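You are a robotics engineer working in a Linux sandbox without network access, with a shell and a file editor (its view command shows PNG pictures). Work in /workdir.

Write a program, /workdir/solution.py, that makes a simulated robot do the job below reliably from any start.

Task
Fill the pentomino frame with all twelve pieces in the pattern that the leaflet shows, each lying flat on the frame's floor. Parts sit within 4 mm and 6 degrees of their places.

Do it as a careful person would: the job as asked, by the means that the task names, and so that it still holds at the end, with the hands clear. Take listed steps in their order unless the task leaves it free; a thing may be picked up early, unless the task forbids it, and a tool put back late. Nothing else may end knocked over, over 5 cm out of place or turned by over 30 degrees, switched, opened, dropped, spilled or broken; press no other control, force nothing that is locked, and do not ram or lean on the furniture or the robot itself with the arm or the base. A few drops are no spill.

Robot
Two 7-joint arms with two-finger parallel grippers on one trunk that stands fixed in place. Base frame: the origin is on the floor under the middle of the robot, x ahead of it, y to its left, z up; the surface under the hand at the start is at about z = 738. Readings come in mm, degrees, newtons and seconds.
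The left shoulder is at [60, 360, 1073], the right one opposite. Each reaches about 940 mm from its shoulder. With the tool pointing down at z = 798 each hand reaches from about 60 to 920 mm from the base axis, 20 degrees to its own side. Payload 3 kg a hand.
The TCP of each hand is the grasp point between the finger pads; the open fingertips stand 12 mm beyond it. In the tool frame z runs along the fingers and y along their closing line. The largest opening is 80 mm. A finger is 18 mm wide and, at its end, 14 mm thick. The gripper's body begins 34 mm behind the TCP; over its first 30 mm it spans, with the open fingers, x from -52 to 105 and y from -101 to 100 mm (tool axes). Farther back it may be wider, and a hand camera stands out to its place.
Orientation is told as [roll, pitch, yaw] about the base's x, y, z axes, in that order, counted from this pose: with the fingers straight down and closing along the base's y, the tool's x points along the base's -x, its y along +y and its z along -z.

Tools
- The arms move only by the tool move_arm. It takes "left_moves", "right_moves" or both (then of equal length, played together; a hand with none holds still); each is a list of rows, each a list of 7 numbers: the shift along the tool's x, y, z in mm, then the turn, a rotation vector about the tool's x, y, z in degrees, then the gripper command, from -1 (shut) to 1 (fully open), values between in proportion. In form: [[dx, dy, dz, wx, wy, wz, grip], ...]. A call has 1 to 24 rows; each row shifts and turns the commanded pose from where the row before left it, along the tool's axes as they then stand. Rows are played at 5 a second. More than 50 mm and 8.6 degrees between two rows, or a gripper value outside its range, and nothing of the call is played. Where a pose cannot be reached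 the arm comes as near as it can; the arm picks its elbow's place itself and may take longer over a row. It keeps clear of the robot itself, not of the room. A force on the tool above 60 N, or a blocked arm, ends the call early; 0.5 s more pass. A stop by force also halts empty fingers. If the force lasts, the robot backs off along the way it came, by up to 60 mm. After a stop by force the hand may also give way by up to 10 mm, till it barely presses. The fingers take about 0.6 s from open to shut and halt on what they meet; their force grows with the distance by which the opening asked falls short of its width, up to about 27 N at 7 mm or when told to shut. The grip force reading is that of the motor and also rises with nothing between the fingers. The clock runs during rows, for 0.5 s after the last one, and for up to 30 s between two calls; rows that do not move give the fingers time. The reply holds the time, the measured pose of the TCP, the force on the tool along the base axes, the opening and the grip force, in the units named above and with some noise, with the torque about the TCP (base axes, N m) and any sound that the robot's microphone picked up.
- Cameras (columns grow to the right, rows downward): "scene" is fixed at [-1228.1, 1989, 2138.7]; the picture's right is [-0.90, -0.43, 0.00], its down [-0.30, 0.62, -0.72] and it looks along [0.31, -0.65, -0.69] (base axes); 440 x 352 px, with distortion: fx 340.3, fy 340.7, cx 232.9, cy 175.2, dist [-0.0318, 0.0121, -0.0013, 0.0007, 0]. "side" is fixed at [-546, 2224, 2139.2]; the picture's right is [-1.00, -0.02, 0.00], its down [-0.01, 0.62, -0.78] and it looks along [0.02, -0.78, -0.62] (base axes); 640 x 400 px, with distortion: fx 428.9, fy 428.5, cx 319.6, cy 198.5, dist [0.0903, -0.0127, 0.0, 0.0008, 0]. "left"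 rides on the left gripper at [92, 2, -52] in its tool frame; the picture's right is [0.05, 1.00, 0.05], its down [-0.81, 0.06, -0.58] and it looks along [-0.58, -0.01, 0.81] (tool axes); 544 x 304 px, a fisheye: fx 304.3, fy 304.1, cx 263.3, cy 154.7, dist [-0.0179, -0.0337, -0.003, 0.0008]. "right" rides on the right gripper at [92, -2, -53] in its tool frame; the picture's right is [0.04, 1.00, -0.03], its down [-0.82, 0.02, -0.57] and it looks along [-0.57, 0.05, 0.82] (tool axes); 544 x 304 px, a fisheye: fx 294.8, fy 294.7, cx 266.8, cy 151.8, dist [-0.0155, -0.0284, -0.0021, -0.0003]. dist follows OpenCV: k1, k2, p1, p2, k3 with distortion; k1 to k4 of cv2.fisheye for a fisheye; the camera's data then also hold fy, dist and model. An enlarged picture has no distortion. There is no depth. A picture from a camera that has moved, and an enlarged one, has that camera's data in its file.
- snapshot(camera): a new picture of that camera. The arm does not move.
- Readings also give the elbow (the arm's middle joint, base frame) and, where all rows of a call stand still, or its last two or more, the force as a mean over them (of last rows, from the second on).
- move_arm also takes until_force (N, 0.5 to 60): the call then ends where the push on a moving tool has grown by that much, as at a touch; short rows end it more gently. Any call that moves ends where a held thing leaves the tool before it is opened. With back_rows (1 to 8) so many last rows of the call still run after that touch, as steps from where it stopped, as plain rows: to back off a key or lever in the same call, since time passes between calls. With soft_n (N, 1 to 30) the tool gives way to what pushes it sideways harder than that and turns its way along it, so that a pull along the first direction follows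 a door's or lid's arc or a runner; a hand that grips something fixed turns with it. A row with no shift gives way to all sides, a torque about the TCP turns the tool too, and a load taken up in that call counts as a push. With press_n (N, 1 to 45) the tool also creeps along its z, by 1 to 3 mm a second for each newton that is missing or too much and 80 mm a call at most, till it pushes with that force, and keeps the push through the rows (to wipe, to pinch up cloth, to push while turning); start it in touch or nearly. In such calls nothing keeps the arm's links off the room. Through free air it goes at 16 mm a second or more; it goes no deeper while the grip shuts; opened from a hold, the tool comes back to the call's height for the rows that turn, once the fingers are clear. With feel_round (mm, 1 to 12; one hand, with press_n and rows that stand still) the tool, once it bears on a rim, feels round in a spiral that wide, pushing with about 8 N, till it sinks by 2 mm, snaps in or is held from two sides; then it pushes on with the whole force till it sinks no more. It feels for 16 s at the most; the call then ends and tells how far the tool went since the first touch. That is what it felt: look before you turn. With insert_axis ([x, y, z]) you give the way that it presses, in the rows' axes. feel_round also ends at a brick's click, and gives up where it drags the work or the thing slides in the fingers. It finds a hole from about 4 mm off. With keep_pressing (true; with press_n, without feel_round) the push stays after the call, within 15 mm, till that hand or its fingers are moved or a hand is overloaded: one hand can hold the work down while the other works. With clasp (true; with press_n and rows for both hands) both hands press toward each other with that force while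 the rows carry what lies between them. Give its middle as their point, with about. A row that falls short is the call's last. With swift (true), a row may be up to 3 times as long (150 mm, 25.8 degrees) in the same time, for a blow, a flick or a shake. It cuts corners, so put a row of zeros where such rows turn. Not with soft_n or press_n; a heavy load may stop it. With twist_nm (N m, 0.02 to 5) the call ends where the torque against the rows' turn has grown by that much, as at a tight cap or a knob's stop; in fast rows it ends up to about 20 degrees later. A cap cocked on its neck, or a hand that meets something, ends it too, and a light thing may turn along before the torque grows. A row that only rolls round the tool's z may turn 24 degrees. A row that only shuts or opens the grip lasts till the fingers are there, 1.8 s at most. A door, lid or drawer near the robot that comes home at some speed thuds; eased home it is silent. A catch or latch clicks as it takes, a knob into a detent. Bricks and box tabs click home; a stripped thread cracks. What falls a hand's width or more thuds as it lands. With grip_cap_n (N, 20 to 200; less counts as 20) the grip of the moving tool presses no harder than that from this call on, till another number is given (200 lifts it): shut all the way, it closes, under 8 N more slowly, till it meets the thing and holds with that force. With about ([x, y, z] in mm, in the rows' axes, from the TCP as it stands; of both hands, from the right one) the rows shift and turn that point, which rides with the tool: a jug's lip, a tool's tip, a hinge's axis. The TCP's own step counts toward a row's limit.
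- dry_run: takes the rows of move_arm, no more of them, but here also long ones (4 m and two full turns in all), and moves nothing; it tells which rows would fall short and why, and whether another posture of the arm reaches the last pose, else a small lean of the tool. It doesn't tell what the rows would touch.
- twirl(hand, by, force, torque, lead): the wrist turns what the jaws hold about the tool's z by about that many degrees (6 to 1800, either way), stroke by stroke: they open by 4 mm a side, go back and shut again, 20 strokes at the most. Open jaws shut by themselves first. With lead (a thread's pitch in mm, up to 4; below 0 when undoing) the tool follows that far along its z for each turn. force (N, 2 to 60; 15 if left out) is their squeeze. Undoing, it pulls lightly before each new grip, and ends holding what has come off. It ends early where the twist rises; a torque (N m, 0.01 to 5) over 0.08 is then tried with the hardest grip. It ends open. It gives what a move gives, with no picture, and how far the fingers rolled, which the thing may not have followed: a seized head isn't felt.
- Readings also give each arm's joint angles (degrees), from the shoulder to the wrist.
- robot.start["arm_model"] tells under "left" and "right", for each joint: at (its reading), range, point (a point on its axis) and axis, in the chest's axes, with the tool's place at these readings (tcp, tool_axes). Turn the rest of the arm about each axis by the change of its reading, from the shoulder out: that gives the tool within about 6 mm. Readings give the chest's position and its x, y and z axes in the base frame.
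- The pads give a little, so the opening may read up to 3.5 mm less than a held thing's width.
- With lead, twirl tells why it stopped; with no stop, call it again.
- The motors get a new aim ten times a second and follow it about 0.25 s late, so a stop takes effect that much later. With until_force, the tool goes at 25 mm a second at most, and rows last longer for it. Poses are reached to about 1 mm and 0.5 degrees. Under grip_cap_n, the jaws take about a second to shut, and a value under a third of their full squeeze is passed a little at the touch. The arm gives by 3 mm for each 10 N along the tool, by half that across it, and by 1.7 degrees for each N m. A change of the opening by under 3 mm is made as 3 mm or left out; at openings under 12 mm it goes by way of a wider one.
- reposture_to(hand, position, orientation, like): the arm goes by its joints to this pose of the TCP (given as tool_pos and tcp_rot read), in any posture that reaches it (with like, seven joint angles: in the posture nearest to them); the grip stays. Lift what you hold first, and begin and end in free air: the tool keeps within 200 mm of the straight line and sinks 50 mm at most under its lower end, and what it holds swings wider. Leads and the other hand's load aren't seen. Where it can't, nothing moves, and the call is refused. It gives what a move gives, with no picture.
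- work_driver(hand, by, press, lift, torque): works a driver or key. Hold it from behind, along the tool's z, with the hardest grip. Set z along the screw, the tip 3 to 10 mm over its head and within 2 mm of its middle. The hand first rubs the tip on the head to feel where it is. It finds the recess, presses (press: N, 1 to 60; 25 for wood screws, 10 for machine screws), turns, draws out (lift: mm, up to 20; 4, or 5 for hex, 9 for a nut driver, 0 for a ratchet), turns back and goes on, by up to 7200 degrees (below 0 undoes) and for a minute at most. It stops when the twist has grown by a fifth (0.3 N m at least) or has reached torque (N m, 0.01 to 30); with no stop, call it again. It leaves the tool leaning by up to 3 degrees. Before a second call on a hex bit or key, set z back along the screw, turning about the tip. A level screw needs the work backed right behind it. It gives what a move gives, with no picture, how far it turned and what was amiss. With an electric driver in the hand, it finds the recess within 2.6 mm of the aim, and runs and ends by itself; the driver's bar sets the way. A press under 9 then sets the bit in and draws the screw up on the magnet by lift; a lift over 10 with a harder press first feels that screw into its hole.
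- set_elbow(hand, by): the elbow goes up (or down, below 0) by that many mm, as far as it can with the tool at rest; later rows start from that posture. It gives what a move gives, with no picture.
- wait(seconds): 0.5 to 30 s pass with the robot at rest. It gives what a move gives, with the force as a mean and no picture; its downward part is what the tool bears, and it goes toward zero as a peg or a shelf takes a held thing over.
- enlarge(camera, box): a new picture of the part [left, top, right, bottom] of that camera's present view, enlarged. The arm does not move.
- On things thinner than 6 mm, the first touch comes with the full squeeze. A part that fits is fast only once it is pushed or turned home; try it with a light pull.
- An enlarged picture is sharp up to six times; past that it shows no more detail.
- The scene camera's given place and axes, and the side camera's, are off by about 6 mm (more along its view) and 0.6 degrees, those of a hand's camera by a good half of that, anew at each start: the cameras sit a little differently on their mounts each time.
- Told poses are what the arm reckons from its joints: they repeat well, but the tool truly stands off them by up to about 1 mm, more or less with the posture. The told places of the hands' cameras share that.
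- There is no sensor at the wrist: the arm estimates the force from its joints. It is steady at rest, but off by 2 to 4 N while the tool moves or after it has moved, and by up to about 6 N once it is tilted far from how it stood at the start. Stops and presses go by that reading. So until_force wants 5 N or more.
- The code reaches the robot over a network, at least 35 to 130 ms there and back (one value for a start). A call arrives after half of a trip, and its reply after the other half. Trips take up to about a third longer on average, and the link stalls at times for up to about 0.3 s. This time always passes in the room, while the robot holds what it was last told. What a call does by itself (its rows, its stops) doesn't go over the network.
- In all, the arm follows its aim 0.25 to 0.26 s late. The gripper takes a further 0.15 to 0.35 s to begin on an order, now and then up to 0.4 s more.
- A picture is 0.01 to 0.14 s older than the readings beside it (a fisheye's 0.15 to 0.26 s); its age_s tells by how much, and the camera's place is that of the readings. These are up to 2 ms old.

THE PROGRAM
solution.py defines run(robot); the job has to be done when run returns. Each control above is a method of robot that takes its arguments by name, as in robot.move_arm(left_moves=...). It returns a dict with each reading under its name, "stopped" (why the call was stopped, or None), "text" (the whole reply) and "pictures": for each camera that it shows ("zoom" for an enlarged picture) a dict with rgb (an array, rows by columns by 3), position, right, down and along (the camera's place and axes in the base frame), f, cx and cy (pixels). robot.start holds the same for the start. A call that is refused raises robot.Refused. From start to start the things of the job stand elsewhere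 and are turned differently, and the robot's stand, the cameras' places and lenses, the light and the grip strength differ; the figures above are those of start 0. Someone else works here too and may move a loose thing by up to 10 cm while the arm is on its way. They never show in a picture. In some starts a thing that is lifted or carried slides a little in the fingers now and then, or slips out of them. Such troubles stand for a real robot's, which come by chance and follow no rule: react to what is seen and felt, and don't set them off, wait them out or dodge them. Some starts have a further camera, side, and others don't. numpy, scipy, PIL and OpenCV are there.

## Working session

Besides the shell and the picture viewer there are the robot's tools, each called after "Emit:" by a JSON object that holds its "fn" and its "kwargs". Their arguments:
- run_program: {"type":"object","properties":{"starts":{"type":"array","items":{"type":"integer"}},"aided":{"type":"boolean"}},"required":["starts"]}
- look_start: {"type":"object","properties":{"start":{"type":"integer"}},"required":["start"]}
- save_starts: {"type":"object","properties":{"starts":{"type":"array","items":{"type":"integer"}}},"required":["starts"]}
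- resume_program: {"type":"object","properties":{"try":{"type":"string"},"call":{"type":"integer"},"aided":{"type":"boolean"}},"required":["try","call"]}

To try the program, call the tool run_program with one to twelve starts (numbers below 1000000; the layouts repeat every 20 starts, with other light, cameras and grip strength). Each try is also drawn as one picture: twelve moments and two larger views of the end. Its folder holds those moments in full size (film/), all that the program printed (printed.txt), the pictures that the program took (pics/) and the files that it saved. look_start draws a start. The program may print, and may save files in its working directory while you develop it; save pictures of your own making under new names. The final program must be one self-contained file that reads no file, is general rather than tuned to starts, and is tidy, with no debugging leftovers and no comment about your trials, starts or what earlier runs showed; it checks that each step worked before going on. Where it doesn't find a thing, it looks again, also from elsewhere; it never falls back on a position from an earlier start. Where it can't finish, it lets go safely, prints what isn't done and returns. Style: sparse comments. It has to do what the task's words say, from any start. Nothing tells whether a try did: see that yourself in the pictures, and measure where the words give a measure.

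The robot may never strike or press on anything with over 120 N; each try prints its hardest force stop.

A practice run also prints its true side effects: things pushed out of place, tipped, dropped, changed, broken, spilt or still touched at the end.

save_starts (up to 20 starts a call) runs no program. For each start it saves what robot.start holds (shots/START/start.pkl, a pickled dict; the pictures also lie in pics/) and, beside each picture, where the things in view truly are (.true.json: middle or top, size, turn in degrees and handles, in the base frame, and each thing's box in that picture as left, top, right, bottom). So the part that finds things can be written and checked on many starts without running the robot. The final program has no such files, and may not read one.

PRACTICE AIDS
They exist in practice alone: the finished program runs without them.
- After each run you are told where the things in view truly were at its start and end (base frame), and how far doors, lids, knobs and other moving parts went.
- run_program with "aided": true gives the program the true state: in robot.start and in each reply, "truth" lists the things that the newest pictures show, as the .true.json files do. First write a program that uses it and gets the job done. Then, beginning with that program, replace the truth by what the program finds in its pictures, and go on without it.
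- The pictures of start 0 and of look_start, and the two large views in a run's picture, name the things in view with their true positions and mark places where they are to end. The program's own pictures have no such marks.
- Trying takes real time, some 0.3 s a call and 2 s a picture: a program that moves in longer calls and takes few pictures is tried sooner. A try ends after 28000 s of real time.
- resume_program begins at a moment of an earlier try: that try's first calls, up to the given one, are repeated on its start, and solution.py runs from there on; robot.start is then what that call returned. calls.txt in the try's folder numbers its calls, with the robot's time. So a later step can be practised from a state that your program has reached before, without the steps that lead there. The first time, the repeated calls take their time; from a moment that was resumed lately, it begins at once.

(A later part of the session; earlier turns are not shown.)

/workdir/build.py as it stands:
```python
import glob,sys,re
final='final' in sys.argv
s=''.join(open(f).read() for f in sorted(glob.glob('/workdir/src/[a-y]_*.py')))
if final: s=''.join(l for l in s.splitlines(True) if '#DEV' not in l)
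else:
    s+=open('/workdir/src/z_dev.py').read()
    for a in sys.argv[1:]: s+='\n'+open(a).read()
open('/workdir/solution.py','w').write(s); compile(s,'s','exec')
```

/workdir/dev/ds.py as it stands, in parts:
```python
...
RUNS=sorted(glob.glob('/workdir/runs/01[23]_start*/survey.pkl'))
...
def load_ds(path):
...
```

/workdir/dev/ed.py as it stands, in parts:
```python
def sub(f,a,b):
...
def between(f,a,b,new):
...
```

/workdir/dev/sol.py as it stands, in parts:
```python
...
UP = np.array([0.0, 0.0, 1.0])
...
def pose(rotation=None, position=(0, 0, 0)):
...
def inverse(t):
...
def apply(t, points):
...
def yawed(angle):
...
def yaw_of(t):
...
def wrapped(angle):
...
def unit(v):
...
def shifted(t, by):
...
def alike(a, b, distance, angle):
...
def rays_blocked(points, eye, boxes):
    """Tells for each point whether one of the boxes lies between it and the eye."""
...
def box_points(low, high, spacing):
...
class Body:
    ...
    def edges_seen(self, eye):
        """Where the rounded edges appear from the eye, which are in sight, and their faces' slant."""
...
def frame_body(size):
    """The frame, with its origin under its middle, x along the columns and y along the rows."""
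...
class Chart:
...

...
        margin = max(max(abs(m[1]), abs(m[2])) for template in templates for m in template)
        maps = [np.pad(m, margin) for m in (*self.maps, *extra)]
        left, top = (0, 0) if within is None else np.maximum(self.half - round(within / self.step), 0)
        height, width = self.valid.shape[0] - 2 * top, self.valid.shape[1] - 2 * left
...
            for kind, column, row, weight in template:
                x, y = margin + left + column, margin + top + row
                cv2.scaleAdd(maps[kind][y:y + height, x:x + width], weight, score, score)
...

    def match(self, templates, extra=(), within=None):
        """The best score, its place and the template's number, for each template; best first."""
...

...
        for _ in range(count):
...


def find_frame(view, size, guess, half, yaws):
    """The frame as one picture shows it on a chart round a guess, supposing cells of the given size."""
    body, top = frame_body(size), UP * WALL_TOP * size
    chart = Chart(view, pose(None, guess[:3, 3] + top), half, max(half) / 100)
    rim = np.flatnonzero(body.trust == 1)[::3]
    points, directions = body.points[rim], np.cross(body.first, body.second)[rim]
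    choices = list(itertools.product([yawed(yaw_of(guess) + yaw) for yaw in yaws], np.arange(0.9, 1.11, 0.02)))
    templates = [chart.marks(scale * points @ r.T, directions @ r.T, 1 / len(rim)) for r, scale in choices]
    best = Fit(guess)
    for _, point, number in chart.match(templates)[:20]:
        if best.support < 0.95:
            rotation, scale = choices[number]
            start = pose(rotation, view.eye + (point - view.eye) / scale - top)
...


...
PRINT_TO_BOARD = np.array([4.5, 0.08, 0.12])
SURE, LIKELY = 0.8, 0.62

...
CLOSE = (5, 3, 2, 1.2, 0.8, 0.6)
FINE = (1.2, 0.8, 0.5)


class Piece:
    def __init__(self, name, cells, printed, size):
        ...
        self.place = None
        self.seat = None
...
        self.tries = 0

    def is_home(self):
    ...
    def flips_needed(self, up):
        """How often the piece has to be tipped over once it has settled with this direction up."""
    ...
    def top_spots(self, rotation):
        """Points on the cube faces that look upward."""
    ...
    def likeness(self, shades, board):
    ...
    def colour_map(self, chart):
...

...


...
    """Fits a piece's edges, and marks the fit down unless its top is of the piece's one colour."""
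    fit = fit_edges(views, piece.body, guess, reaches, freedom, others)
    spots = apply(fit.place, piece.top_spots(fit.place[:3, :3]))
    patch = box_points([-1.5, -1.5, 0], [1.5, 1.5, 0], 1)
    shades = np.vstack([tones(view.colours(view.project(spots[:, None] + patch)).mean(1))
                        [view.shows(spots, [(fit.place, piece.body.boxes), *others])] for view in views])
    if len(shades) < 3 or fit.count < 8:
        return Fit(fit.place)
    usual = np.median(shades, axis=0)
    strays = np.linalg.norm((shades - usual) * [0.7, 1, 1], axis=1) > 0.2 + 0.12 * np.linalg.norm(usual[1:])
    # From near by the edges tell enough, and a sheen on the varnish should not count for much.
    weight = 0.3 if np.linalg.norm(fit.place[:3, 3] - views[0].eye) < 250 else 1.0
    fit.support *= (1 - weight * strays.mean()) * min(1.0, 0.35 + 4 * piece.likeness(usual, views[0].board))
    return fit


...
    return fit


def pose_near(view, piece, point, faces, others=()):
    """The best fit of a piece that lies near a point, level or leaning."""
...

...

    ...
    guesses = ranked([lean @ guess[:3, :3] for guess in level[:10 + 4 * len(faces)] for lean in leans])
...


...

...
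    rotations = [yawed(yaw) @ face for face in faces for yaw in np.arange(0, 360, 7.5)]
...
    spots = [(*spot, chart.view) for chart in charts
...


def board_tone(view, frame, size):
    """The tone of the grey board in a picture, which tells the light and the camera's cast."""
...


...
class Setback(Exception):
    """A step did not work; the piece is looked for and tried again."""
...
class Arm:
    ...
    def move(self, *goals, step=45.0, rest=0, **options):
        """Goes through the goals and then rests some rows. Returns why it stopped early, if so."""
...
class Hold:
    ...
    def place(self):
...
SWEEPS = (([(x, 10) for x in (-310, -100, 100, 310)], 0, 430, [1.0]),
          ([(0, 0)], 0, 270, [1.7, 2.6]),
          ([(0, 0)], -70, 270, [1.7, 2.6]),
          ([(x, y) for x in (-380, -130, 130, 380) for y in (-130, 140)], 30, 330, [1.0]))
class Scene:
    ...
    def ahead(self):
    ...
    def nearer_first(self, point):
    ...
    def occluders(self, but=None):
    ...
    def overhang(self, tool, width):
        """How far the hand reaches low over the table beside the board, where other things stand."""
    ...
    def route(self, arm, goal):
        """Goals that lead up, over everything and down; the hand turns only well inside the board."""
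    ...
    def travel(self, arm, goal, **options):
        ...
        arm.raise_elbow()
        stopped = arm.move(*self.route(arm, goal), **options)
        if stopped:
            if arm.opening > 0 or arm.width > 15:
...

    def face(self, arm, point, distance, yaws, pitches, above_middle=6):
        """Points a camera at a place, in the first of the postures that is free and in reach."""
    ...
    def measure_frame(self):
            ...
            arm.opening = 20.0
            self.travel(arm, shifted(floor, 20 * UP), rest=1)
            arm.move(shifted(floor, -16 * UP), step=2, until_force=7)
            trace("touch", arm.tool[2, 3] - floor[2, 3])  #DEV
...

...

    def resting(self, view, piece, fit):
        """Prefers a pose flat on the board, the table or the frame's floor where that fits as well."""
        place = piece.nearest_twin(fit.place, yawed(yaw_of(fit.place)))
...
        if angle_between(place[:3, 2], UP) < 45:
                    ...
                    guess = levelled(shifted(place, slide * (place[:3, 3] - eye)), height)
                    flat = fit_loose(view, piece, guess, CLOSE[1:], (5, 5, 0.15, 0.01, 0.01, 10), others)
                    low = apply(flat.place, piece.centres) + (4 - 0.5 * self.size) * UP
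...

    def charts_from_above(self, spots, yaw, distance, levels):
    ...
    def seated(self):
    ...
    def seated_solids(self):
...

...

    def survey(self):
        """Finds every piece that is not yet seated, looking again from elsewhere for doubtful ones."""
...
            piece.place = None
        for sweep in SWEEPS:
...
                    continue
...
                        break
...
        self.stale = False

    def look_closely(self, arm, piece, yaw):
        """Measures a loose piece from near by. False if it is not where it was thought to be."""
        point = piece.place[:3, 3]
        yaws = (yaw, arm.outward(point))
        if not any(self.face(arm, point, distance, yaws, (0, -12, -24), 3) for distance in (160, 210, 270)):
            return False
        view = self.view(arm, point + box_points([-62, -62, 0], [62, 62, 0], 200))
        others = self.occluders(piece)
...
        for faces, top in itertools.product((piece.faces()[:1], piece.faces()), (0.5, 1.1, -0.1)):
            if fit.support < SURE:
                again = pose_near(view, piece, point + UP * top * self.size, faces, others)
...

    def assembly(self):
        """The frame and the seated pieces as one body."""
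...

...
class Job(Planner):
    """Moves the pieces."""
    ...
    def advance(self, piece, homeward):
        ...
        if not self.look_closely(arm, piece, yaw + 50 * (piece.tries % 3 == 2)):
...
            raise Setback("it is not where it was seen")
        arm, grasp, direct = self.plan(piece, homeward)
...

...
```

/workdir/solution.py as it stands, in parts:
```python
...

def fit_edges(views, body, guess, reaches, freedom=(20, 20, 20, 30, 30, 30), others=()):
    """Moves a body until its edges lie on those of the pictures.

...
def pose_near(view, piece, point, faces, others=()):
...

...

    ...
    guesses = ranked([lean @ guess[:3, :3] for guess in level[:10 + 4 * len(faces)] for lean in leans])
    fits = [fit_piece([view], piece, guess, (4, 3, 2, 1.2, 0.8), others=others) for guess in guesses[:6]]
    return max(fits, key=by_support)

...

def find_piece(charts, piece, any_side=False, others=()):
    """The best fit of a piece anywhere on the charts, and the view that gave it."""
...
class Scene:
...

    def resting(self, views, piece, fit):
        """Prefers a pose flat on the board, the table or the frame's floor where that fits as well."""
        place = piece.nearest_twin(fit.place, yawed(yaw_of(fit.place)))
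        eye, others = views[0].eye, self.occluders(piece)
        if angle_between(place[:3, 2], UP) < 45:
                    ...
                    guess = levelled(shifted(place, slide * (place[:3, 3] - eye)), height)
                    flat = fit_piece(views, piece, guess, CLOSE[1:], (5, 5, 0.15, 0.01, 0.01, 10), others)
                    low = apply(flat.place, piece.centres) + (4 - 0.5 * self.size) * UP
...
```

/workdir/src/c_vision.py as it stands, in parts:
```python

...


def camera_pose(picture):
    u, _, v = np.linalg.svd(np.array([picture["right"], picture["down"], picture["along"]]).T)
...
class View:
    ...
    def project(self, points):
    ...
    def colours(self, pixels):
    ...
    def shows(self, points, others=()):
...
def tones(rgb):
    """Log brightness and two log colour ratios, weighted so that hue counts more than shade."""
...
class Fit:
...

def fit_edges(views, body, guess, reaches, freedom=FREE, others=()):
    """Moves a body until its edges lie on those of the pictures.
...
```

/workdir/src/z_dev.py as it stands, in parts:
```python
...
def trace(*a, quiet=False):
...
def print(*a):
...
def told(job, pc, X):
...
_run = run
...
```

```bash
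cd /workdir/dev && cat ed.py && grep -n "\.match(" ../src/*.py && python3 - <<'EOF'
from ed import *
between('d_find','    def match(self','def find_frame','''    def scores(self, templates, extra=(), within=None):
        """Each template's score at each place up to some way from the middle, and those places."""
        margin = max(max(abs(m[1]), abs(m[2])) for template in templates for m in template)
        maps = [np.pad(m, margin) for m in (*self.maps, *extra)]
        left, top = (0, 0) if within is None else np.maximum(self.half - round(within / self.step), 0)
        height, width = self.valid.shape[0] - 2 * top, self.valid.shape[1] - 2 * left
        scores = np.zeros((len(templates), height, width), np.float32)
        for score, template in zip(scores, templates):
            for kind, column, row, weight in template:
                x, y = margin + left + column, margin + top + row
                cv2.scaleAdd(maps[kind][y:y + height, x:x + width], weight, score, score)
        return scores.reshape(len(templates), -1), self.world[top:top + height, left:left + width].reshape(-1, 3)

    def match(self, templates, extra=(), within=None):
        """The best score, its place and the template's number, for each template; best first."""
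        scores, places = self.scores(templates, extra, within)
        return [(scores[k].max(), places[scores[k].argmax()], k) for k in np.argsort(-scores.max(1))]

    def peaks(self, templates, extra, count, apart):
        """As match, but for the best few places that lie well apart."""
        scores, places = self.scores(templates, extra)
        best = scores.max(0)
        for _ in range(count):
            k = best.argmax()
            yield best[k], places[k], scores[:, k].argmax()
            best[np.linalg.norm(places - places[k], axis=1) < apart] = -1


''')
between('f_pieces','def fit_piece','def pose_near','''def blending(view, body, place):
    """The share of a body's outline beyond which its own tone goes on, as it does along a longer thing."""
    eye = apply(inverse(place), view.eye)
    points, seen, a, b = body.edges_seen(eye)
    outward = unit(np.cross(np.cross(body.first, body.second), points - eye))
    outward *= np.sign((outward * (body.first + body.second)).sum(1))[:, None]
    samples = points + np.array([-3.0, 3.5, 8.0])[:, None, None] * outward
    seen &= (a * b < 0) & view.shows(apply(place, points)) & ~rays_blocked(2 * samples[1] - eye, eye, body.boxes)
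    shades = tones(view.colours(view.project(apply(place, samples))))
    contrast = np.linalg.norm(shades[1:] - shades[0], axis=-1).max(0)
    return np.exp(-(contrast[seen] / 0.12) ** 2).sum() / max(seen.sum(), 1)


def fit_piece(views, piece, guess, reaches, freedom=FREE, others=()):
    """Fits a piece's edges, and marks the fit down unless its top is of the piece's one colour."""
    fit = fit_edges(views, piece.body, guess, reaches, freedom, others)
    spots = apply(fit.place, piece.top_spots(fit.place[:3, :3]))
    patch = box_points([-1.5, -1.5, 0], [1.5, 1.5, 0], 1)
    shades = np.vstack([tones(view.colours(view.project(spots[:, None] + patch)).mean(1))
                        [view.shows(spots, [(fit.place, piece.body.boxes), *others])] for view in views])
    if len(shades) < 3 or fit.count < 8:
        return Fit(fit.place)
    usual = np.median(shades, axis=0)
    strays = np.linalg.norm((shades - usual) * [0.7, 1, 1], axis=1) > 0.2 + 0.12 * np.linalg.norm(usual[1:])
    # From near by the edges tell enough, and a sheen on the varnish should not count for much.
    weight = 0.3 if np.linalg.norm(fit.place[:3, 3] - views[0].eye) < 250 else 1.0
    fit.support *= (1 - weight * strays.mean()) * min(1.0, 0.35 + 4 * piece.likeness(usual, views[0].board))
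    return fit


def fit_loose(view, piece, guess, reaches=ROUGH, freedom=FREE, others=()):
    """Fits a piece that lies by itself, and so has to stand out all round."""
    fit = fit_piece([view], piece, guess, reaches, freedom, others)
    fit.support *= max(0.68, 1 - 5 * blending(view, piece.body, fit.place))
    return fit


''')
sub('f_pieces','fits = [fit_piece([view], piece, guess, (4, 3, 2, 1.2, 0.8), others=others) for guess in guesses[:6]]\n    return max(fits, key=by_support)','return max((fit_loose(view, piece, guess, others=others) for guess in guesses[:6]), key=by_support)')
between('f_pieces','def find_piece','def board_tone','''def sightings_of(charts, piece, faces, others=()):
    """Fits of a piece at its likeliest places on the charts, each with its view; quick ones first."""
    rotations = [yawed(yaw) @ face for face in faces for yaw in np.arange(0, 360, 7.5)]
    templates = [piece.template(charts[0], r, 1e4 * UP) for r in rotations]
    spots = [(*spot, chart.view) for chart in charts
             for spot in chart.peaks(templates, [piece.colour_map(chart)], 5, 40)]
    spots = sorted(spots, key=lambda spot: -spot[0])[:10]
    for _, point, number, view in spots:
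        yield fit_loose(view, piece, pose(rotations[number], point - UP * piece.size / 2), others=others), view
    for _, point, _, view in spots[:6]:
        yield pose_near(view, piece, point, faces, others), view


''')
sub('f_pieces','SURE, LIKELY = 0.8, 0.62\n','''SURE, LIKELY = 0.8, 0.62

# How far edges are searched for in each round of a fit, in mm.
ROUGH = (4, 3, 2, 1.2, 0.8)
CLOSE = (5, 3, 2, 1.2, 0.8, 0.6)
FINE = (1.2, 0.8, 0.5)
''')
sub('i_scene','CLOSE = (5, 3, 2, 1.2, 0.8, 0.6)\nFINE = (1.2, 0.8, 0.5)\n','')
sub('c_vision','freedom=(20, 20, 20, 30, 30, 30)','freedom=FREE')
sub('c_vision','def camera_pose','FREE = (20, 20, 20, 30, 30, 30)\n\n\ndef camera_pose')
sub('i_scene','def resting(self, views, piece, fit)','def resting(self, view, piece, fit)')
sub('i_scene','eye, others = views[0].eye, self.occluders(piece)','eye, others = view.eye, self.occluders(piece)')
sub('i_scene','flat = fit_piece(views, piece, guess, CLOSE[1:]','flat = fit_loose(view, piece, guess, CLOSE[1:]')
between('i_scene','    def survey','    def assembly','''    def credit(self, piece, fit, view, found):
        """A sighting's support, less if it stands oddly, covers a found piece or has proved wrong before."""
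        behind = 2 * apply(fit.place, piece.centres) - view.eye
        covers = sum(rays_blocked(apply(inverse(p.place), behind), apply(inverse(p.place), view.eye), p.body.boxes)
                     .sum() for p in found) > 2
        refuted = any(alike(fit.place, place, 30, 181) for place in piece.not_at)
        return fit.support * (0.92 if piece.flips_needed(fit.place[2, :3]) else 1) * (0.78 if covers or refuted else 1)

    def survey(self):
        """Finds every piece that is not yet seated, looking again from elsewhere for doubtful ones."""
        credits = {piece: LIKELY for piece in self.pieces if piece.seat is None}
        for piece in credits:
            piece.place = None
        for sweep in SWEEPS:
            charts = self.charts_from_above(*sweep) if min(credits.values(), default=1) <= SURE else []
            for sides, piece in itertools.product((1, 6), credits):
                if not charts or credits[piece] > SURE:
                    continue
                found = [other for other in credits if credits[other] > SURE]
                for fit, view in sightings_of(charts, piece, piece.faces()[:sides], self.seated_solids()):
                    credit = self.credit(piece, fit, view, found)
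                    if credit > credits[piece]:
                        credits[piece], piece.place = credit, self.resting(view, piece, fit).place
                    if credit > SURE + 0.08:
                        break
                trace("found", piece.name, credits[piece], told(self, piece, piece.place))  #DEV
        self.stale = False

    def look_closely(self, arm, piece, yaw):
        """Measures a loose piece from near by. False if it is not where it was thought to be."""
        point = piece.place[:3, 3]
        yaws = (yaw, arm.outward(point))
        if not any(self.face(arm, point, distance, yaws, (0, -12, -24), 3) for distance in (160, 210, 270)):
            return False
        view = self.view(arm, point + box_points([-62, -62, 0], [62, 62, 0], 200))
        others = self.occluders(piece)
        fit = fit_loose(view, piece, piece.place, CLOSE, others=others)
        for faces, top in itertools.product((piece.faces()[:1], piece.faces()), (0.5, 1.1, -0.1)):
            if fit.support < SURE:
                again = pose_near(view, piece, point + UP * top * self.size, faces, others)
                fit = max(fit, fit_loose(view, piece, again.place, CLOSE, others=others), key=by_support)
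        fit = self.resting(view, piece, fit)
        trace("close", piece.name, arm.hand, fit.support, told(self, piece, fit.place), "blend", blending(view, piece.body, fit.place))  #DEV
        if fit.support > LIKELY:
            piece.place = fit.place
        return fit.support > LIKELY

''')
sub('f_pieces','        self.tries = 0\n','        self.not_at = []\n        self.tries = 0\n')
sub('k_job','''            raise Setback("it is not where it was seen")''','''            piece.not_at.append(piece.place)
            raise Setback("it is not where it was seen")''')
EOF
sed -i 's/round(a\[2\],2)/round(float(a[2]),2)/; s/not e<5/not e<9/' s1.py; export OMP_NUM_THREADS=1; time python3 s1.py
```

```text
def sub(f,a,b):
    import glob
    f=glob.glob('/workdir/src/'+f+'*')[0]
    s=open(f).read(); assert s.count(a)==1,(f,s.count(a),a); open(f,'w').write(s.replace(a,b))
def between(f,a,b,new):
    import glob
    f=glob.glob('/workdir/src/'+f+'*')[0]
    s=open(f).read(); i=s.index(a); j=s.index(b,i+1) if b else len(s); open(f,'w').write(s[:i]+new+s[j:])
../src/d_find.py:62:    for _, point, number in chart.match(templates)[:20]:
../src/e_leaflet.py:39:    score, point, number = chart.match(templates, [paper])[0]
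../src/f_pieces.py:124:            for score, point, number in distinct(chart.match(templates, [piece.colour_map(chart)]), 40, 2)]
../src/f_pieces.py:136:        found = chart.match([piece.template(chart, r, view.eye - middle) for r in rotations], [colour], 28)
../src/f_pieces.py:151:            for _, spot, number in chart.match(templates, [piece.colour_map(chart)], 34)[:4]]
012_start2000 sweeps 1 cpu 4 min sup 0.94
012_start2001 sweeps 1 cpu 3 min sup 0.88
  X err 9 [0.89] true uvz [-220.   45.    9.]
012_start2002 sweeps 4 cpu 18 min sup 0.89
  F err 5 [0.79, 0.79, 0.79, 0.79, 0.92] true uvz [414.  46.   6.]
  W err 12 [0.99] true uvz [ 203. -111.   -3.]
  Y err 11 [0.96] true uvz [277.   6.  10.]
012_start2003 sweeps 1 cpu 4 min sup 0.91
  L err 10 [0.91] true uvz [ -72. -136.   -4.]
012_start2006 sweeps 1 cpu 4 min sup 0.92
  X err 10 [0.93] true uvz [205.  54.  10.]
012_start2007 sweeps 1 cpu 4 min sup 0.89
012_start2008 sweeps 1 cpu 5 min sup 0.83
012_start2009 sweeps 1 cpu 5 min sup 0.87
  P err 12 [0.95] true uvz [122. 112.   9.]
012_start2010 sweeps 1 cpu 3 min sup 0.90
  Y err 9 [0.94] true uvz [196. -95.  10.]
012_start2014 sweeps 1 cpu 5 min sup 0.87
012_start2016 sweeps 1 cpu 5 min sup 0.82
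012_start2019 sweeps 1 cpu 4 min sup 0.89
real	1m6.360s
user	1m5.102s
sys	0m0.462s
```

```bash
cd /workdir/dev && for f in ../runs/01[12]_*/log.txt; do grep -m2 " touch " $f | awk '{printf "%s ", $3}'; done; echo; python3 - <<'EOF'
from ds import *
S={}
for p in RUNS:
    job,D=load_ds(p)
    for n,t in D['T'].items():
        if 'pentomino' not in n: S.setdefault(n,[]).append(np.r_[apply(inverse(job.frame),t.get('centre',t.get('top'))),t.get('size',[0,0,0]),wrapped(t.get('yaw',0)-yaw_of(job.frame))])
for n,r in S.items(): r=np.array(r); print(n,len(r),r.min(0).round(),r.max(0).round())
EOF
python3 - <<'EOF'
from ed import *
sub('f_pieces','def blending(view, body, place):','def blending(view, body, place, others):')
sub('f_pieces','''    seen &= (a * b < 0) & view.shows(apply(place, points)) & ~rays_blocked(2 * samples[1] - eye, eye, body.boxes)
''','''    seen &= (a * b < 0) & view.shows(apply(place, points), others)
    seen &= ~rays_blocked(2 * samples[1] - eye, eye, body.boxes)
''')
sub('f_pieces','blending(view, piece.body, fit.place))','blending(view, piece.body, fit.place, others))')
sub('i_scene','blending(view, piece.body, fit.place))','blending(view, piece.body, fit.place, others))')
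sub('i_scene','''        for sweep in SWEEPS:
            charts = self.charts''','''        hiding = [(self.frame, self.frame_body.boxes[1:]), *self.seated_solids()]
        for sweep in SWEEPS:
            charts = self.charts''')
sub('i_scene','piece.faces()[:sides], self.seated_solids()):','piece.faces()[:sides], hiding):')
sub('i_scene','''        stopped = arm.move(*self.route(arm, goal), **options)
        if stopped:''','''        over = goal
        while self.frame is not None and self.overhang(over, max(arm.width, arm.opening)):
            over = shifted(over, 20 * UP)
        stopped = arm.move(*self.route(arm, over), **options)
        if not stopped and over is not goal:
            stopped = arm.move(goal, step=5, rest=2, until_force=10)
        if stopped:''')
sub('i_scene','''            self.travel(arm, shifted(floor, 20 * UP), rest=1)
            arm.move(shifted(floor, -16 * UP), step=2, until_force=7)''','''            self.travel(arm, shifted(floor, 19 * UP), rest=1)
            arm.move(shifted(floor, -16 * UP), step=1.5, until_force=7)''')
EOF
cat > probe_seated.py <<'EOF'
def _test(robot):
    out = []
    def pack(v): return {**v.__dict__, 'rgb': v.rgb.astype(np.uint8)}
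    plain = Job.press_home
    def press_home(job, arm, piece, yaw):
        plain(job, arm, piece, yaw)
        n = len(job.seated())
        if n in (1, 6, 12) and n not in [o['n'] for o in out]:
            sweeps = [[(pack(c.view), c.plane, c.half * c.step) for c in job.charts_from_above(*s)] for s in SWEEPS[:3]]
            close = []
            for p in job.seated()[-3:] + job.seated()[:1] + job.seated()[7:8]:
                pt = p.place[:3, 3]; a = job.nearer_first(job.frame[:3, 3])[0]
                if any(job.face(a, pt, d, (job.ahead() + 20, a.outward(pt)), (0, -12, -24), 3) for d in (160, 210, 270)):
                    close.append((p.name, pack(job.view(a, pt + box_points([-62, -62, 0], [62, 62, 0], 200)))))
            out.append(dict(n=n, frame=job.frame, size=job.size, leaflet=job.leaflet, start=robot.start, pieces=[(p.name, p.cells, p.tone) for p in job.pieces],
                            state=[(p.place, p.seat) for p in job.pieces], sweeps=sweeps, close=close))
            pickle.dump(out, open('seated.pkl', 'wb'))
    Job.press_home = press_home
    _run(robot)
EOF
cd .. && python3 build.py dev/probe_seated.py && df -h /workdir | tail -1; du -sh runs
```

```text
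-3.03 0.20 2.38 0.51 -6.15 -0.50 1.28 0.63 -8.08 -1.26 5.41 0.82 -0.62 -0.28 -8.38 -1.30 0.92 -0.09 -0.32 -0.19 3.70 0.21 -2.21 0.09 0.97 0.11 1.23 -0.09 0.55 1.51 1.11 -0.48 0.60 -0.23 -0.80 0.71 0.54 -0.29 2.65 0.41 
orange t-shirt 12 [-541.   38.   31.    0.    0.    0.   83.] [-534.   48.   36.    0.    0.    0.   99.]
t-shirt box 12 [-546.   46.   14.  286.  167.   56.  -91.] [-544.   56.   19.  321.  190.   65.  -89.]
gear puzzle board 1 [  -2.  180. -357.  819.  337.   14.    1.] [  -2.  180. -357.  819.  337.   14.    1.]
maze kit board 1 [   1.  180. -230.  809.  317.   17.   -0.] [   1.  180. -230.  809.  317.   17.   -0.]
/dev/vda        252G  6.2G   75G   8% /
4.7G	runs
```

Emit:
{"fn": "run_program", "kwargs": {"starts": [1002,3003,3006,3007,3008,3009,3010,3014,3016,3019]}}

```text
start 1002: the program ran to its end; ended at 922 s after 620 calls; force stops 0; side effects: none; picture: runs/013_start1002/film.png
truly, at the start (base frame, mm): blue pentomino middle [748.0, -181.0, 767.0], turned 109.0 degrees; yellow pentomino middle [792.0, -274.0, 767.0], turned 174.0 degrees; green pentomino middle [776.0, 273.0, 767.0], turned -135.0 degrees; red pentomino middle [499.0, -229.0, 754.0], turned 51.0 degrees; cream pentomino middle [607.0, -316.0, 767.0], turned -178.0 degrees; purple pentomino middle [703.0, 162.0, 767.0], turned -163.0 degrees; black pentomino middle [861.0, -41.0, 767.0], turned -168.0 degrees; pink pentomino middle [632.0, -457.0, 763.0], turned -178.0 degrees; orange pentomino middle [833.0, 126.0, 767.0], turned 68.0 degrees; teal pentomino middle [796.0, -46.0, 767.0], turned -179.0 degrees; brown pentomino middle [499.0, 42.0, 754.0], turned -148.0 degrees; beige pentomino middle [564.0, 115.0, 767.0], turned 110.0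 degrees; pentomino frame middle [632.0, -40.0, 768.0], turned -97.0 degrees; pentomino board middle [703.0, -48.0, 755.0], turned -97.0 degrees; orange t-shirt middle [737.0, 486.0, 788.0], its own corners (two of the hem, then the upper outer ends) [[673.0, 473.0, 750.0], [732.0, 504.0, 749.0], [835.0, 470.0, 749.0], [749.0, 438.0, 749.0]], the middle of its top edge [778.0, 467.0, 788.0], 16% lying open; t-shirt box middle [745.0, 496.0, 772.0], turned 173.0 degrees
truly, at the end (base frame, mm): blue pentomino middle [613.0, 40.0, 778.0], turned -97.0 degrees; yellow pentomino middle [610.0, 12.0, 778.0], turned -97.0 degrees; green pentomino middle [606.0, -26.0, 778.0], turned 84.0 degrees; red pentomino middle [602.0, -64.0, 778.0], turned -97.0 degrees; cream pentomino middle [588.0, -93.0, 778.0], turned -97.0 degrees; purple pentomino middle [618.0, -86.0, 778.0], turned -97.0 degrees; black pentomino middle [632.0, -126.0, 778.0], turned 83.0 degrees; pink pentomino middle [646.0, -12.0, 778.0], turned -97.0 degrees; orange pentomino middle [659.0, 15.0, 778.0], turned -97.0 degrees; teal pentomino middle [660.0, -53.0, 778.0], turned -97.0 degrees; brown pentomino middle [678.0, 12.0, 778.0], turned -97.0 degrees; beige pentomino middle [665.0, -92.0, 778.0], turned -97.0 degrees
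All twelve pieces are in place.

start 3003: the program ran to its end; ended at 704 s after 510 calls; force stops 0; side effects: none; picture: runs/013_start3003/film.png
truly, at the start (base frame, mm): blue pentomino middle [765.0, -268.0, 772.0], turned -7.0 degrees; yellow pentomino middle [647.0, -379.0, 772.0], turned -122.0 degrees; green pentomino middle [504.0, -506.0, 772.0], turned 169.0 degrees; red pentomino middle [807.0, -40.0, 772.0], turned 50.0 degrees; cream pentomino middle [574.0, -530.0, 772.0], turned 130.0 degrees; purple pentomino middle [789.0, -355.0, 772.0], turned -98.0 degrees; black pentomino middle [773.0, -129.0, 772.0], turned 77.0 degrees; pink pentomino middle [670.0, 39.0, 772.0], turned 141.0 degrees; orange pentomino middle [670.0, 206.0, 772.0], turned -75.0 degrees; teal pentomino middle [748.0, -527.0, 772.0], turned 179.0 degrees; brown pentomino middle [490.0, -67.0, 758.0], turned -146.0 degrees; beige pentomino middle [810.0, 102.0, 772.0], turned -89.0 degrees; pentomino frame middle [616.0, -157.0, 773.0], turned -98.0 degrees; pentomino board middle [689.0, -167.0, 759.0], turned -98.0 degrees; orange t-shirt middle [732.0, 373.0, 797.0], its own corners (two of the hem, then the upper outer ends) [[669.0, 355.0, 754.0], [728.0, 384.0, 753.0], [829.0, 349.0, 753.0], [749.0, 312.0, 753.0]], the middle of its top edge [764.0, 359.0, 809.0], 15% lying open; pentomino leaflet middle [968.0, -205.0, 881.0], turned -98.0 degrees
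truly, at the end (base frame, mm): blue pentomino middle [597.0, -75.0, 783.0], turned -98.0 degrees; yellow pentomino middle [594.0, -104.0, 783.0], turned -98.0 degrees; green pentomino middle [589.0, -143.0, 783.0], turned -97.0 degrees; red pentomino middle [584.0, -182.0, 783.0], turned -98.0 degrees; cream pentomino middle [568.0, -210.0, 783.0], turned -98.0 degrees; purple pentomino middle [600.0, -204.0, 783.0], turned -97.0 degrees; black pentomino middle [615.0, -245.0, 783.0], turned -97.0 degrees; pink pentomino middle [630.0, -128.0, 783.0], turned -98.0 degrees; orange pentomino middle [644.0, -101.0, 783.0], turned -98.0 degrees; teal pentomino middle [644.0, -170.0, 783.0], turned -98.0 degrees; brown pentomino middle [664.0, -103.0, 783.0], turned -98.0 degrees; beige pentomino middle [649.0, -210.0, 783.0], turned -97.0 degrees
All twelve pieces are in place.

start 3006: the program ran to its end; ended at 730 s after 501 calls; force stops 0; side effects: none; picture: runs/013_start3006/film.png
truly, at the start (base frame, mm): blue pentomino middle [775.0, -210.0, 771.0], turned -106.0 degrees; yellow pentomino middle [637.0, -357.0, 771.0], turned 158.0 degrees; green pentomino middle [709.0, 63.0, 771.0], turned 107.0 degrees; red pentomino middle [462.0, -351.0, 765.0], turned -25.0 degrees; cream pentomino middle [514.0, -496.0, 771.0], turned -4.0 degrees; purple pentomino middle [767.0, -492.0, 771.0], turned 43.0 degrees; black pentomino middle [755.0, -116.0, 771.0], turned -31.0 degrees; pink pentomino middle [789.0, 14.0, 771.0], turned -8.0 degrees; orange pentomino middle [798.0, 108.0, 771.0], turned -80.0 degrees; teal pentomino middle [755.0, -368.0, 771.0], turned -14.0 degrees; brown pentomino middle [682.0, 233.0, 771.0],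 turned -92.0 degrees; beige pentomino middle [590.0, 234.0, 771.0], turned -23.0 degrees; pentomino frame middle [605.0, -148.0, 772.0], turned -96.0 degrees; pentomino board middle [678.0, -155.0, 759.0], turned -96.0 degrees; orange t-shirt middle [705.0, 382.0, 795.0], its own corners (two of the hem, then the upper outer ends) [[642.0, 366.0, 754.0], [700.0, 397.0, 753.0], [803.0, 365.0, 753.0], [718.0, 333.0, 753.0]], the middle of its top edge [735.0, 367.0, 806.0], 15% lying open
truly, at the end (base frame, mm): blue pentomino middle [585.0, -66.0, 783.0], turned -96.0 degrees; yellow pentomino middle [582.0, -95.0, 783.0], turned 174.0 degrees; green pentomino middle [578.0, -133.0, 783.0], turned 84.0 degrees; red pentomino middle [574.0, -171.0, 783.0], turned -96.0 degrees; cream pentomino middle [561.0, -201.0, 783.0], turned -96.0 degrees; purple pentomino middle [592.0, -195.0, 783.0], turned -96.0 degrees; black pentomino middle [606.0, -236.0, 783.0], turned -96.0 degrees; pink pentomino middle [619.0, -118.0, 783.0], turned -97.0 degrees; orange pentomino middle [632.0, -91.0, 783.0], turned -96.0 degrees; teal pentomino middle [634.0, -160.0, 783.0], turned -96.0 degrees; brown pentomino middle [651.0, -93.0, 783.0], turned -96.0 degrees; beige pentomino middle [640.0, -200.0, 783.0], turned -96.0 degrees
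All twelve pieces are in place.

start 3007: the program ran to its end; ended at 659 s after 476 calls; force stops 0; side effects: none; picture: runs/013_start3007/film.png
truly, at the start (base frame, mm): blue pentomino middle [564.0, 185.0, 766.0], turned 91.0 degrees; yellow pentomino middle [629.0, -144.0, 766.0], turned -76.0 degrees; green pentomino middle [764.0, 228.0, 766.0], turned -11.0 degrees; red pentomino middle [486.0, -279.0, 761.0], turned -43.0 degrees; cream pentomino middle [481.0, -146.0, 761.0], turned 28.0 degrees; purple pentomino middle [742.0, -231.0, 766.0], turned -37.0 degrees; black pentomino middle [790.0, 99.0, 766.0], turned 57.0 degrees; pink pentomino middle [738.0, -150.0, 766.0], turned -43.0 degrees; orange pentomino middle [721.0, 403.0, 766.0], turned 79.0 degrees; teal pentomino middle [645.0, 201.0, 766.0], turned 154.0 degrees; brown pentomino middle [448.0, 349.0, 759.0], turned 133.0 degrees; beige pentomino middle [709.0, -13.0, 766.0], turned 102.0 degrees; pentomino frame middle [589.0, 27.0, 767.0], turned -88.0 degrees; pentomino board middle [662.0, 30.0, 754.0], turned -88.0 degrees; orange t-shirt middle [613.0, 567.0, 791.0], its own corners (two of the hem, then the upper outer ends) [[555.0, 541.0, 748.0], [608.0, 580.0, 748.0], [714.0, 562.0, 747.0], [631.0, 528.0, 747.0]], the middle of its top edge [647.0, 556.0, 805.0], 15% lying open; t-shirt box middle [622.0, 574.0, 772.0], turned -178.0 degrees
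truly, at the end (base frame, mm): blue pentomino middle [556.0, 105.0, 778.0], turned -88.0 degrees; yellow pentomino middle [558.0, 77.0, 778.0], turned -88.0 degrees; green pentomino middle [560.0, 38.0, 778.0], turned -88.0 degrees; red pentomino middle [561.0, -2.0, 778.0], turned -88.0 degrees; cream pentomino middle [552.0, -32.0, 778.0], turned -88.0 degrees; purple pentomino middle [581.0, -22.0, 778.0], turned -88.0 degrees; black pentomino middle [602.0, -60.0, 778.0], turned 92.0 degrees; pink pentomino middle [598.0, 58.0, 778.0], turned -88.0 degrees; orange pentomino middle [607.0, 88.0, 778.0], turned -88.0 degrees; teal pentomino middle [618.0, 19.0, 778.0], turned -88.0 degrees; brown pentomino middle [627.0, 88.0, 778.0], turned -88.0 degrees; beige pentomino middle [630.0, -20.0, 778.0], turned -88.0 degrees
All twelve pieces are in place.

start 3008: the program ran to its end; ended at 736 s after 508 calls; force stops 0; side effects: none; picture: runs/013_start3008/film.png
truly, at the start (base frame, mm): blue pentomino middle [519.0, 204.0, 766.0], turned -129.0 degrees; yellow pentomino middle [654.0, 73.0, 766.0], turned 87.0 degrees; green pentomino middle [610.0, -310.0, 766.0], turned 156.0 degrees; red pentomino middle [755.0, 111.0, 766.0], turned 108.0 degrees; cream pentomino middle [686.0, -470.0, 766.0], turned -37.0 degrees; purple pentomino middle [821.0, -390.0, 766.0], turned 57.0 degrees; black pentomino middle [739.0, -46.0, 766.0], turned -6.0 degrees; pink pentomino middle [683.0, -251.0, 766.0], turned -143.0 degrees; orange pentomino middle [575.0, 287.0, 766.0], turned -34.0 degrees; teal pentomino middle [750.0, -173.0, 766.0], turned -89.0 degrees; brown pentomino middle [514.0, 112.0, 766.0], turned 163.0 degrees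; beige pentomino middle [816.0, -106.0, 766.0], turned 158.0 degrees; pentomino frame middle [626.0, -90.0, 767.0], turned -86.0 degrees; pentomino board middle [698.0, -85.0, 754.0], turned -86.0 degrees; orange t-shirt middle [628.0, 451.0, 792.0], its own corners (two of the hem, then the upper outer ends) [[570.0, 422.0, 748.0], [621.0, 463.0, 748.0], [729.0, 449.0, 748.0], [661.0, 399.0, 747.0]], the middle of its top edge [662.0, 441.0, 805.0], 15% lying open; t-shirt box middle [636.0, 457.0, 771.0], turned -176.0 degrees
truly, at the end (base frame, mm): blue pentomino middle [591.0, -15.0, 778.0], turned -86.0 degrees; yellow pentomino middle [594.0, -44.0, 778.0], turned 95.0 degrees; green pentomino middle [597.0, -82.0, 778.0], turned -85.0 degrees; red pentomino middle [600.0, -120.0, 778.0], turned -86.0 degrees; cream pentomino middle [592.0, -151.0, 778.0], turned -86.0 degrees; purple pentomino middle [621.0, -139.0, 778.0], turned -86.0 degrees; black pentomino middle [642.0, -176.0, 778.0], turned -86.0 degrees; pink pentomino middle [634.0, -60.0, 778.0], turned -86.0 degrees; orange pentomino middle [642.0, -30.0, 778.0], turned -86.0 degrees; teal pentomino middle [656.0, -98.0, 778.0], turned -86.0 degrees; brown pentomino middle [661.0, -29.0, 778.0], turned -86.0 degrees; beige pentomino middle [669.0, -135.0, 778.0], turned -86.0 degrees
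All twelve pieces are in place.

start 3009: the program ran to its end; ended at 803 s after 575 calls; force stops 0; side effects: none; picture: runs/013_start3009/film.png
truly, at the start (base frame, mm): blue pentomino middle [741.0, 262.0, 756.0], turned -38.0 degrees; yellow pentomino middle [648.0, -445.0, 756.0], turned -68.0 degrees; green pentomino middle [489.0, -506.0, 756.0], turned 175.0 degrees; red pentomino middle [819.0, 237.0, 756.0], turned -60.0 degrees; cream pentomino middle [742.0, 53.0, 756.0], turned 15.0 degrees; purple pentomino middle [824.0, -17.0, 756.0], turned 135.0 degrees; black pentomino middle [755.0, -122.0, 756.0], turned -4.0 degrees; pink pentomino middle [654.0, -335.0, 756.0], turned 178.0 degrees; orange pentomino middle [541.0, 65.0, 742.0], turned 60.0 degrees; teal pentomino middle [822.0, -161.0, 756.0], turned 11.0 degrees; brown pentomino middle [572.0, -296.0, 756.0], turned 51.0 degrees; beige pentomino middle [722.0, -263.0, 756.0], turned 141.0 degrees; pentomino frame middle [629.0, -126.0, 757.0], turned -98.0 degrees; orange t-shirt middle [750.0, 400.0, 781.0], its own corners (two of the hem, then the upper outer ends) [[688.0, 385.0, 739.0], [747.0, 414.0, 738.0], [849.0, 377.0, 738.0], [768.0, 341.0, 738.0]], the middle of its top edge [783.0, 381.0, 795.0], 15% lying open; pentomino board middle [702.0, -137.0, 744.0], turned -98.0 degrees; t-shirt box middle [760.0, 406.0, 764.0], turned 172.0 degrees
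truly, at the end (base frame, mm): blue pentomino middle [612.0, -44.0, 768.0], turned -99.0 degrees; yellow pentomino middle [608.0, -72.0, 768.0], turned -8.0 degrees; green pentomino middle [603.0, -111.0, 768.0], turned -98.0 degrees; red pentomino middle [597.0, -149.0, 768.0], turned -99.0 degrees; cream pentomino middle [582.0, -177.0, 768.0], turned -98.0 degrees; purple pentomino middle [613.0, -173.0, 768.0], turned -98.0 degrees; black pentomino middle [627.0, -214.0, 768.0], turned -99.0 degrees; pink pentomino middle [644.0, -97.0, 768.0], turned -99.0 degrees; orange pentomino middle [658.0, -70.0, 768.0], turned -99.0 degrees; teal pentomino middle [658.0, -139.0, 768.0], turned -99.0 degrees; brown pentomino middle [677.0, -73.0, 768.0], turned -98.0 degrees; beige pentomino middle [662.0, -180.0, 768.0], turned -98.0 degrees
All twelve pieces are in place.

start 3010: the program ran to its end; ended at 683 s after 487 calls; force stops 0; side effects: none; picture: runs/013_start3010/film.png
truly, at the start (base frame, mm): blue pentomino middle [478.0, 159.0, 749.0], turned 127.0 degrees; yellow pentomino middle [715.0, -241.0, 755.0], turned 111.0 degrees; green pentomino middle [787.0, 290.0, 755.0], turned -57.0 degrees; red pentomino middle [550.0, -274.0, 755.0], turned -47.0 degrees; cream pentomino middle [528.0, -97.0, 755.0], turned 110.0 degrees; purple pentomino middle [705.0, -71.0, 755.0], turned -147.0 degrees; black pentomino middle [743.0, 156.0, 755.0], turned 128.0 degrees; pink pentomino middle [830.0, -104.0, 755.0], turned -164.0 degrees; orange pentomino middle [725.0, 470.0, 755.0], turned -108.0 degrees; teal pentomino middle [636.0, 294.0, 755.0], turned -173.0 degrees; brown pentomino middle [477.0, 448.0, 755.0],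 turned 176.0 degrees; beige pentomino middle [778.0, 61.0, 755.0], turned 118.0 degrees; pentomino frame middle [604.0, 106.0, 756.0], turned -85.0 degrees; pentomino board middle [678.0, 113.0, 743.0], turned -85.0 degrees; orange t-shirt middle [601.0, 648.0, 780.0], its own corners (two of the hem, then the upper outer ends) [[543.0, 617.0, 737.0], [594.0, 659.0, 737.0], [701.0, 647.0, 736.0], [634.0, 592.0, 736.0]], the middle of its top edge [634.0, 639.0, 791.0], 15% lying open; t-shirt box middle [608.0, 654.0, 762.0], turned -175.0 degrees
truly, at the end (base frame, mm): blue pentomino middle [568.0, 183.0, 767.0], turned -85.0 degrees; yellow pentomino middle [571.0, 154.0, 767.0], turned -85.0 degrees; green pentomino middle [575.0, 115.0, 767.0], turned -85.0 degrees; red pentomino middle [578.0, 76.0, 767.0], turned -85.0 degrees; cream pentomino middle [571.0, 46.0, 767.0], turned -85.0 degrees; purple pentomino middle [599.0, 57.0, 767.0], turned -85.0 degrees; black pentomino middle [622.0, 19.0, 767.0], turned 94.0 degrees; pink pentomino middle [613.0, 138.0, 767.0], turned -86.0 degrees; orange pentomino middle [620.0, 168.0, 767.0], turned -85.0 degrees; teal pentomino middle [635.0, 100.0, 767.0], turned -85.0 degrees; brown pentomino middle [639.0, 169.0, 767.0], turned -85.0 degrees; beige pentomino middle [648.0, 62.0, 767.0], turned -85.0 degrees
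All twelve pieces are in place.

start 3014: the program ran to its end; ended at 699 s after 514 calls; force stops 1, the hardest at 60 N; side effects: none; picture: runs/013_start3014/film.png
truly, at the start (base frame, mm): blue pentomino middle [567.0, 233.0, 765.0], turned 107.0 degrees; yellow pentomino middle [645.0, -297.0, 770.0], turned 159.0 degrees; green pentomino middle [836.0, 47.0, 770.0], turned 51.0 degrees; red pentomino middle [479.0, -330.0, 756.0], turned -145.0 degrees; cream pentomino middle [771.0, 261.0, 770.0], turned -33.0 degrees; purple pentomino middle [788.0, -320.0, 770.0], turned 19.0 degrees; black pentomino middle [787.0, -85.0, 770.0], turned 81.0 degrees; pink pentomino middle [707.0, -447.0, 770.0], turned -80.0 degrees; orange pentomino middle [568.0, -426.0, 770.0], turned -170.0 degrees; teal pentomino middle [708.0, 61.0, 770.0], turned 5.0 degrees; brown pentomino middle [671.0, 286.0, 770.0], turned -83.0 degrees; beige pentomino middle [814.0, -150.0, 770.0], turned -35.0 degrees; pentomino frame middle [642.0, -86.0, 771.0], turned -98.0 degrees; pentomino board middle [716.0, -97.0, 758.0], turned -98.0 degrees; orange t-shirt middle [763.0, 438.0, 794.0], its own corners (two of the hem, then the upper outer ends) [[699.0, 425.0, 752.0], [758.0, 454.0, 752.0], [860.0, 418.0, 752.0], [778.0, 382.0, 752.0]], the middle of its top edge [793.0, 421.0, 805.0], 15% lying open; t-shirt box middle [771.0, 446.0, 778.0], turned 172.0 degrees
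truly, at the end (base frame, mm): blue pentomino middle [625.0, -3.0, 782.0], turned -98.0 degrees; yellow pentomino middle [621.0, -32.0, 782.0], turned 82.0 degrees; green pentomino middle [616.0, -71.0, 782.0], turned -98.0 degrees; red pentomino middle [609.0, -109.0, 782.0], turned -98.0 degrees; cream pentomino middle [595.0, -139.0, 782.0], turned -98.0 degrees; purple pentomino middle [626.0, -133.0, 782.0], turned -97.0 degrees; black pentomino middle [640.0, -176.0, 782.0], turned 82.0 degrees; pink pentomino middle [658.0, -57.0, 782.0], turned -98.0 degrees; orange pentomino middle [672.0, -29.0, 782.0], turned -98.0 degrees; teal pentomino middle [671.0, -99.0, 782.0], turned -99.0 degrees; brown pentomino middle [691.0, -32.0, 782.0], turned -98.0 degrees; beige pentomino middle [675.0, -140.0, 782.0], turned -98.0 degrees
All twelve pieces are in place.

start 3016: the program ran to its end; ended at 652 s after 481 calls; force stops 0; side effects: none; picture: runs/013_start3016/film.png
truly, at the start (base frame, mm): blue pentomino middle [561.0, 186.0, 757.0], turned 126.0 degrees; yellow pentomino middle [691.0, -345.0, 757.0], turned -117.0 degrees; green pentomino middle [653.0, 408.0, 757.0], turned 73.0 degrees; red pentomino middle [509.0, -273.0, 750.0], turned -180.0 degrees; cream pentomino middle [626.0, -207.0, 757.0], turned 107.0 degrees; purple pentomino middle [827.0, 7.0, 757.0], turned 42.0 degrees; black pentomino middle [796.0, 136.0, 757.0], turned 171.0 degrees; pink pentomino middle [689.0, 224.0, 757.0], turned 106.0 degrees; orange pentomino middle [806.0, 243.0, 757.0], turned -154.0 degrees; teal pentomino middle [838.0, -191.0, 757.0], turned -42.0 degrees; brown pentomino middle [709.0, 322.0, 757.0], turned -60.0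 degrees; beige pentomino middle [768.0, -75.0, 757.0], turned 28.0 degrees; pentomino frame middle [640.0, 22.0, 758.0], turned -92.0 degrees; pentomino board middle [715.0, 20.0, 744.0], turned -92.0 degrees
truly, at the end (base frame, mm): blue pentomino middle [614.0, 103.0, 769.0], turned -92.0 degrees; yellow pentomino middle [613.0, 74.0, 769.0], turned -92.0 degrees; green pentomino middle [612.0, 35.0, 769.0], turned -92.0 degrees; red pentomino middle [611.0, -6.0, 769.0], turned -91.0 degrees; cream pentomino middle [600.0, -36.0, 769.0], turned -92.0 degrees; purple pentomino middle [631.0, -27.0, 769.0], turned -92.0 degrees; black pentomino middle [649.0, -67.0, 769.0], turned -92.0 degrees; pink pentomino middle [652.0, 53.0, 769.0], turned -92.0 degrees; orange pentomino middle [664.0, 82.0, 769.0], turned -92.0 degrees; teal pentomino middle [671.0, 11.0, 769.0], turned -92.0 degrees; brown pentomino middle [683.0, 81.0, 769.0], turned -92.0 degrees; beige pentomino middle [680.0, -28.0, 769.0], turned -92.0 degrees
All twelve pieces are in place.

start 3019: the program ran to its end; ended at 854 s after 544 calls; force stops 0; side effects: none; picture: runs/013_start3019/film.png
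truly, at the start (base frame, mm): blue pentomino middle [562.0, 376.0, 760.0], turned -4.0 degrees; yellow pentomino middle [765.0, -336.0, 767.0], turned -18.0 degrees; green pentomino middle [654.0, -230.0, 767.0], turned -41.0 degrees; red pentomino middle [566.0, -343.0, 767.0], turned -121.0 degrees; cream pentomino middle [783.0, 352.0, 767.0], turned 158.0 degrees; purple pentomino middle [825.0, -144.0, 767.0], turned -91.0 degrees; black pentomino middle [823.0, 91.0, 767.0], turned 24.0 degrees; pink pentomino middle [718.0, 232.0, 767.0], turned 52.0 degrees; orange pentomino middle [832.0, 187.0, 767.0], turned -119.0 degrees; teal pentomino middle [711.0, -111.0, 767.0], turned 158.0 degrees; brown pentomino middle [542.0, 236.0, 761.0], turned 159.0 degrees; beige pentomino middle [763.0, 4.0, 767.0], turned 153.0 degrees; pentomino frame middle [648.0, 41.0, 768.0], turned -93.0 degrees; pentomino board middle [718.0, 37.0, 755.0], turned -93.0 degrees
truly, at the end (base frame, mm): blue pentomino middle [624.0, 118.0, 778.0], turned -93.0 degrees; yellow pentomino middle [622.0, 90.0, 778.0], turned -3.0 degrees; green pentomino middle [620.0, 53.0, 778.0], turned -93.0 degrees; red pentomino middle [618.0, 15.0, 778.0], turned -93.0 degrees; cream pentomino middle [608.0, -13.0, 778.0], turned -93.0 degrees; purple pentomino middle [637.0, -5.0, 778.0], turned -93.0 degrees; black pentomino middle [653.0, -44.0, 778.0], turned 87.0 degrees; pink pentomino middle [659.0, 69.0, 778.0], turned -93.0 degrees; orange pentomino middle [671.0, 96.0, 778.0], turned -93.0 degrees; teal pentomino middle [676.0, 30.0, 778.0], turned -93.0 degrees; brown pentomino middle [689.0, 95.0, 778.0], turned -93.0 degrees; beige pentomino middle [683.0, -8.0, 778.0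], turned -93.0 degrees
All twelve pieces are in place.
```

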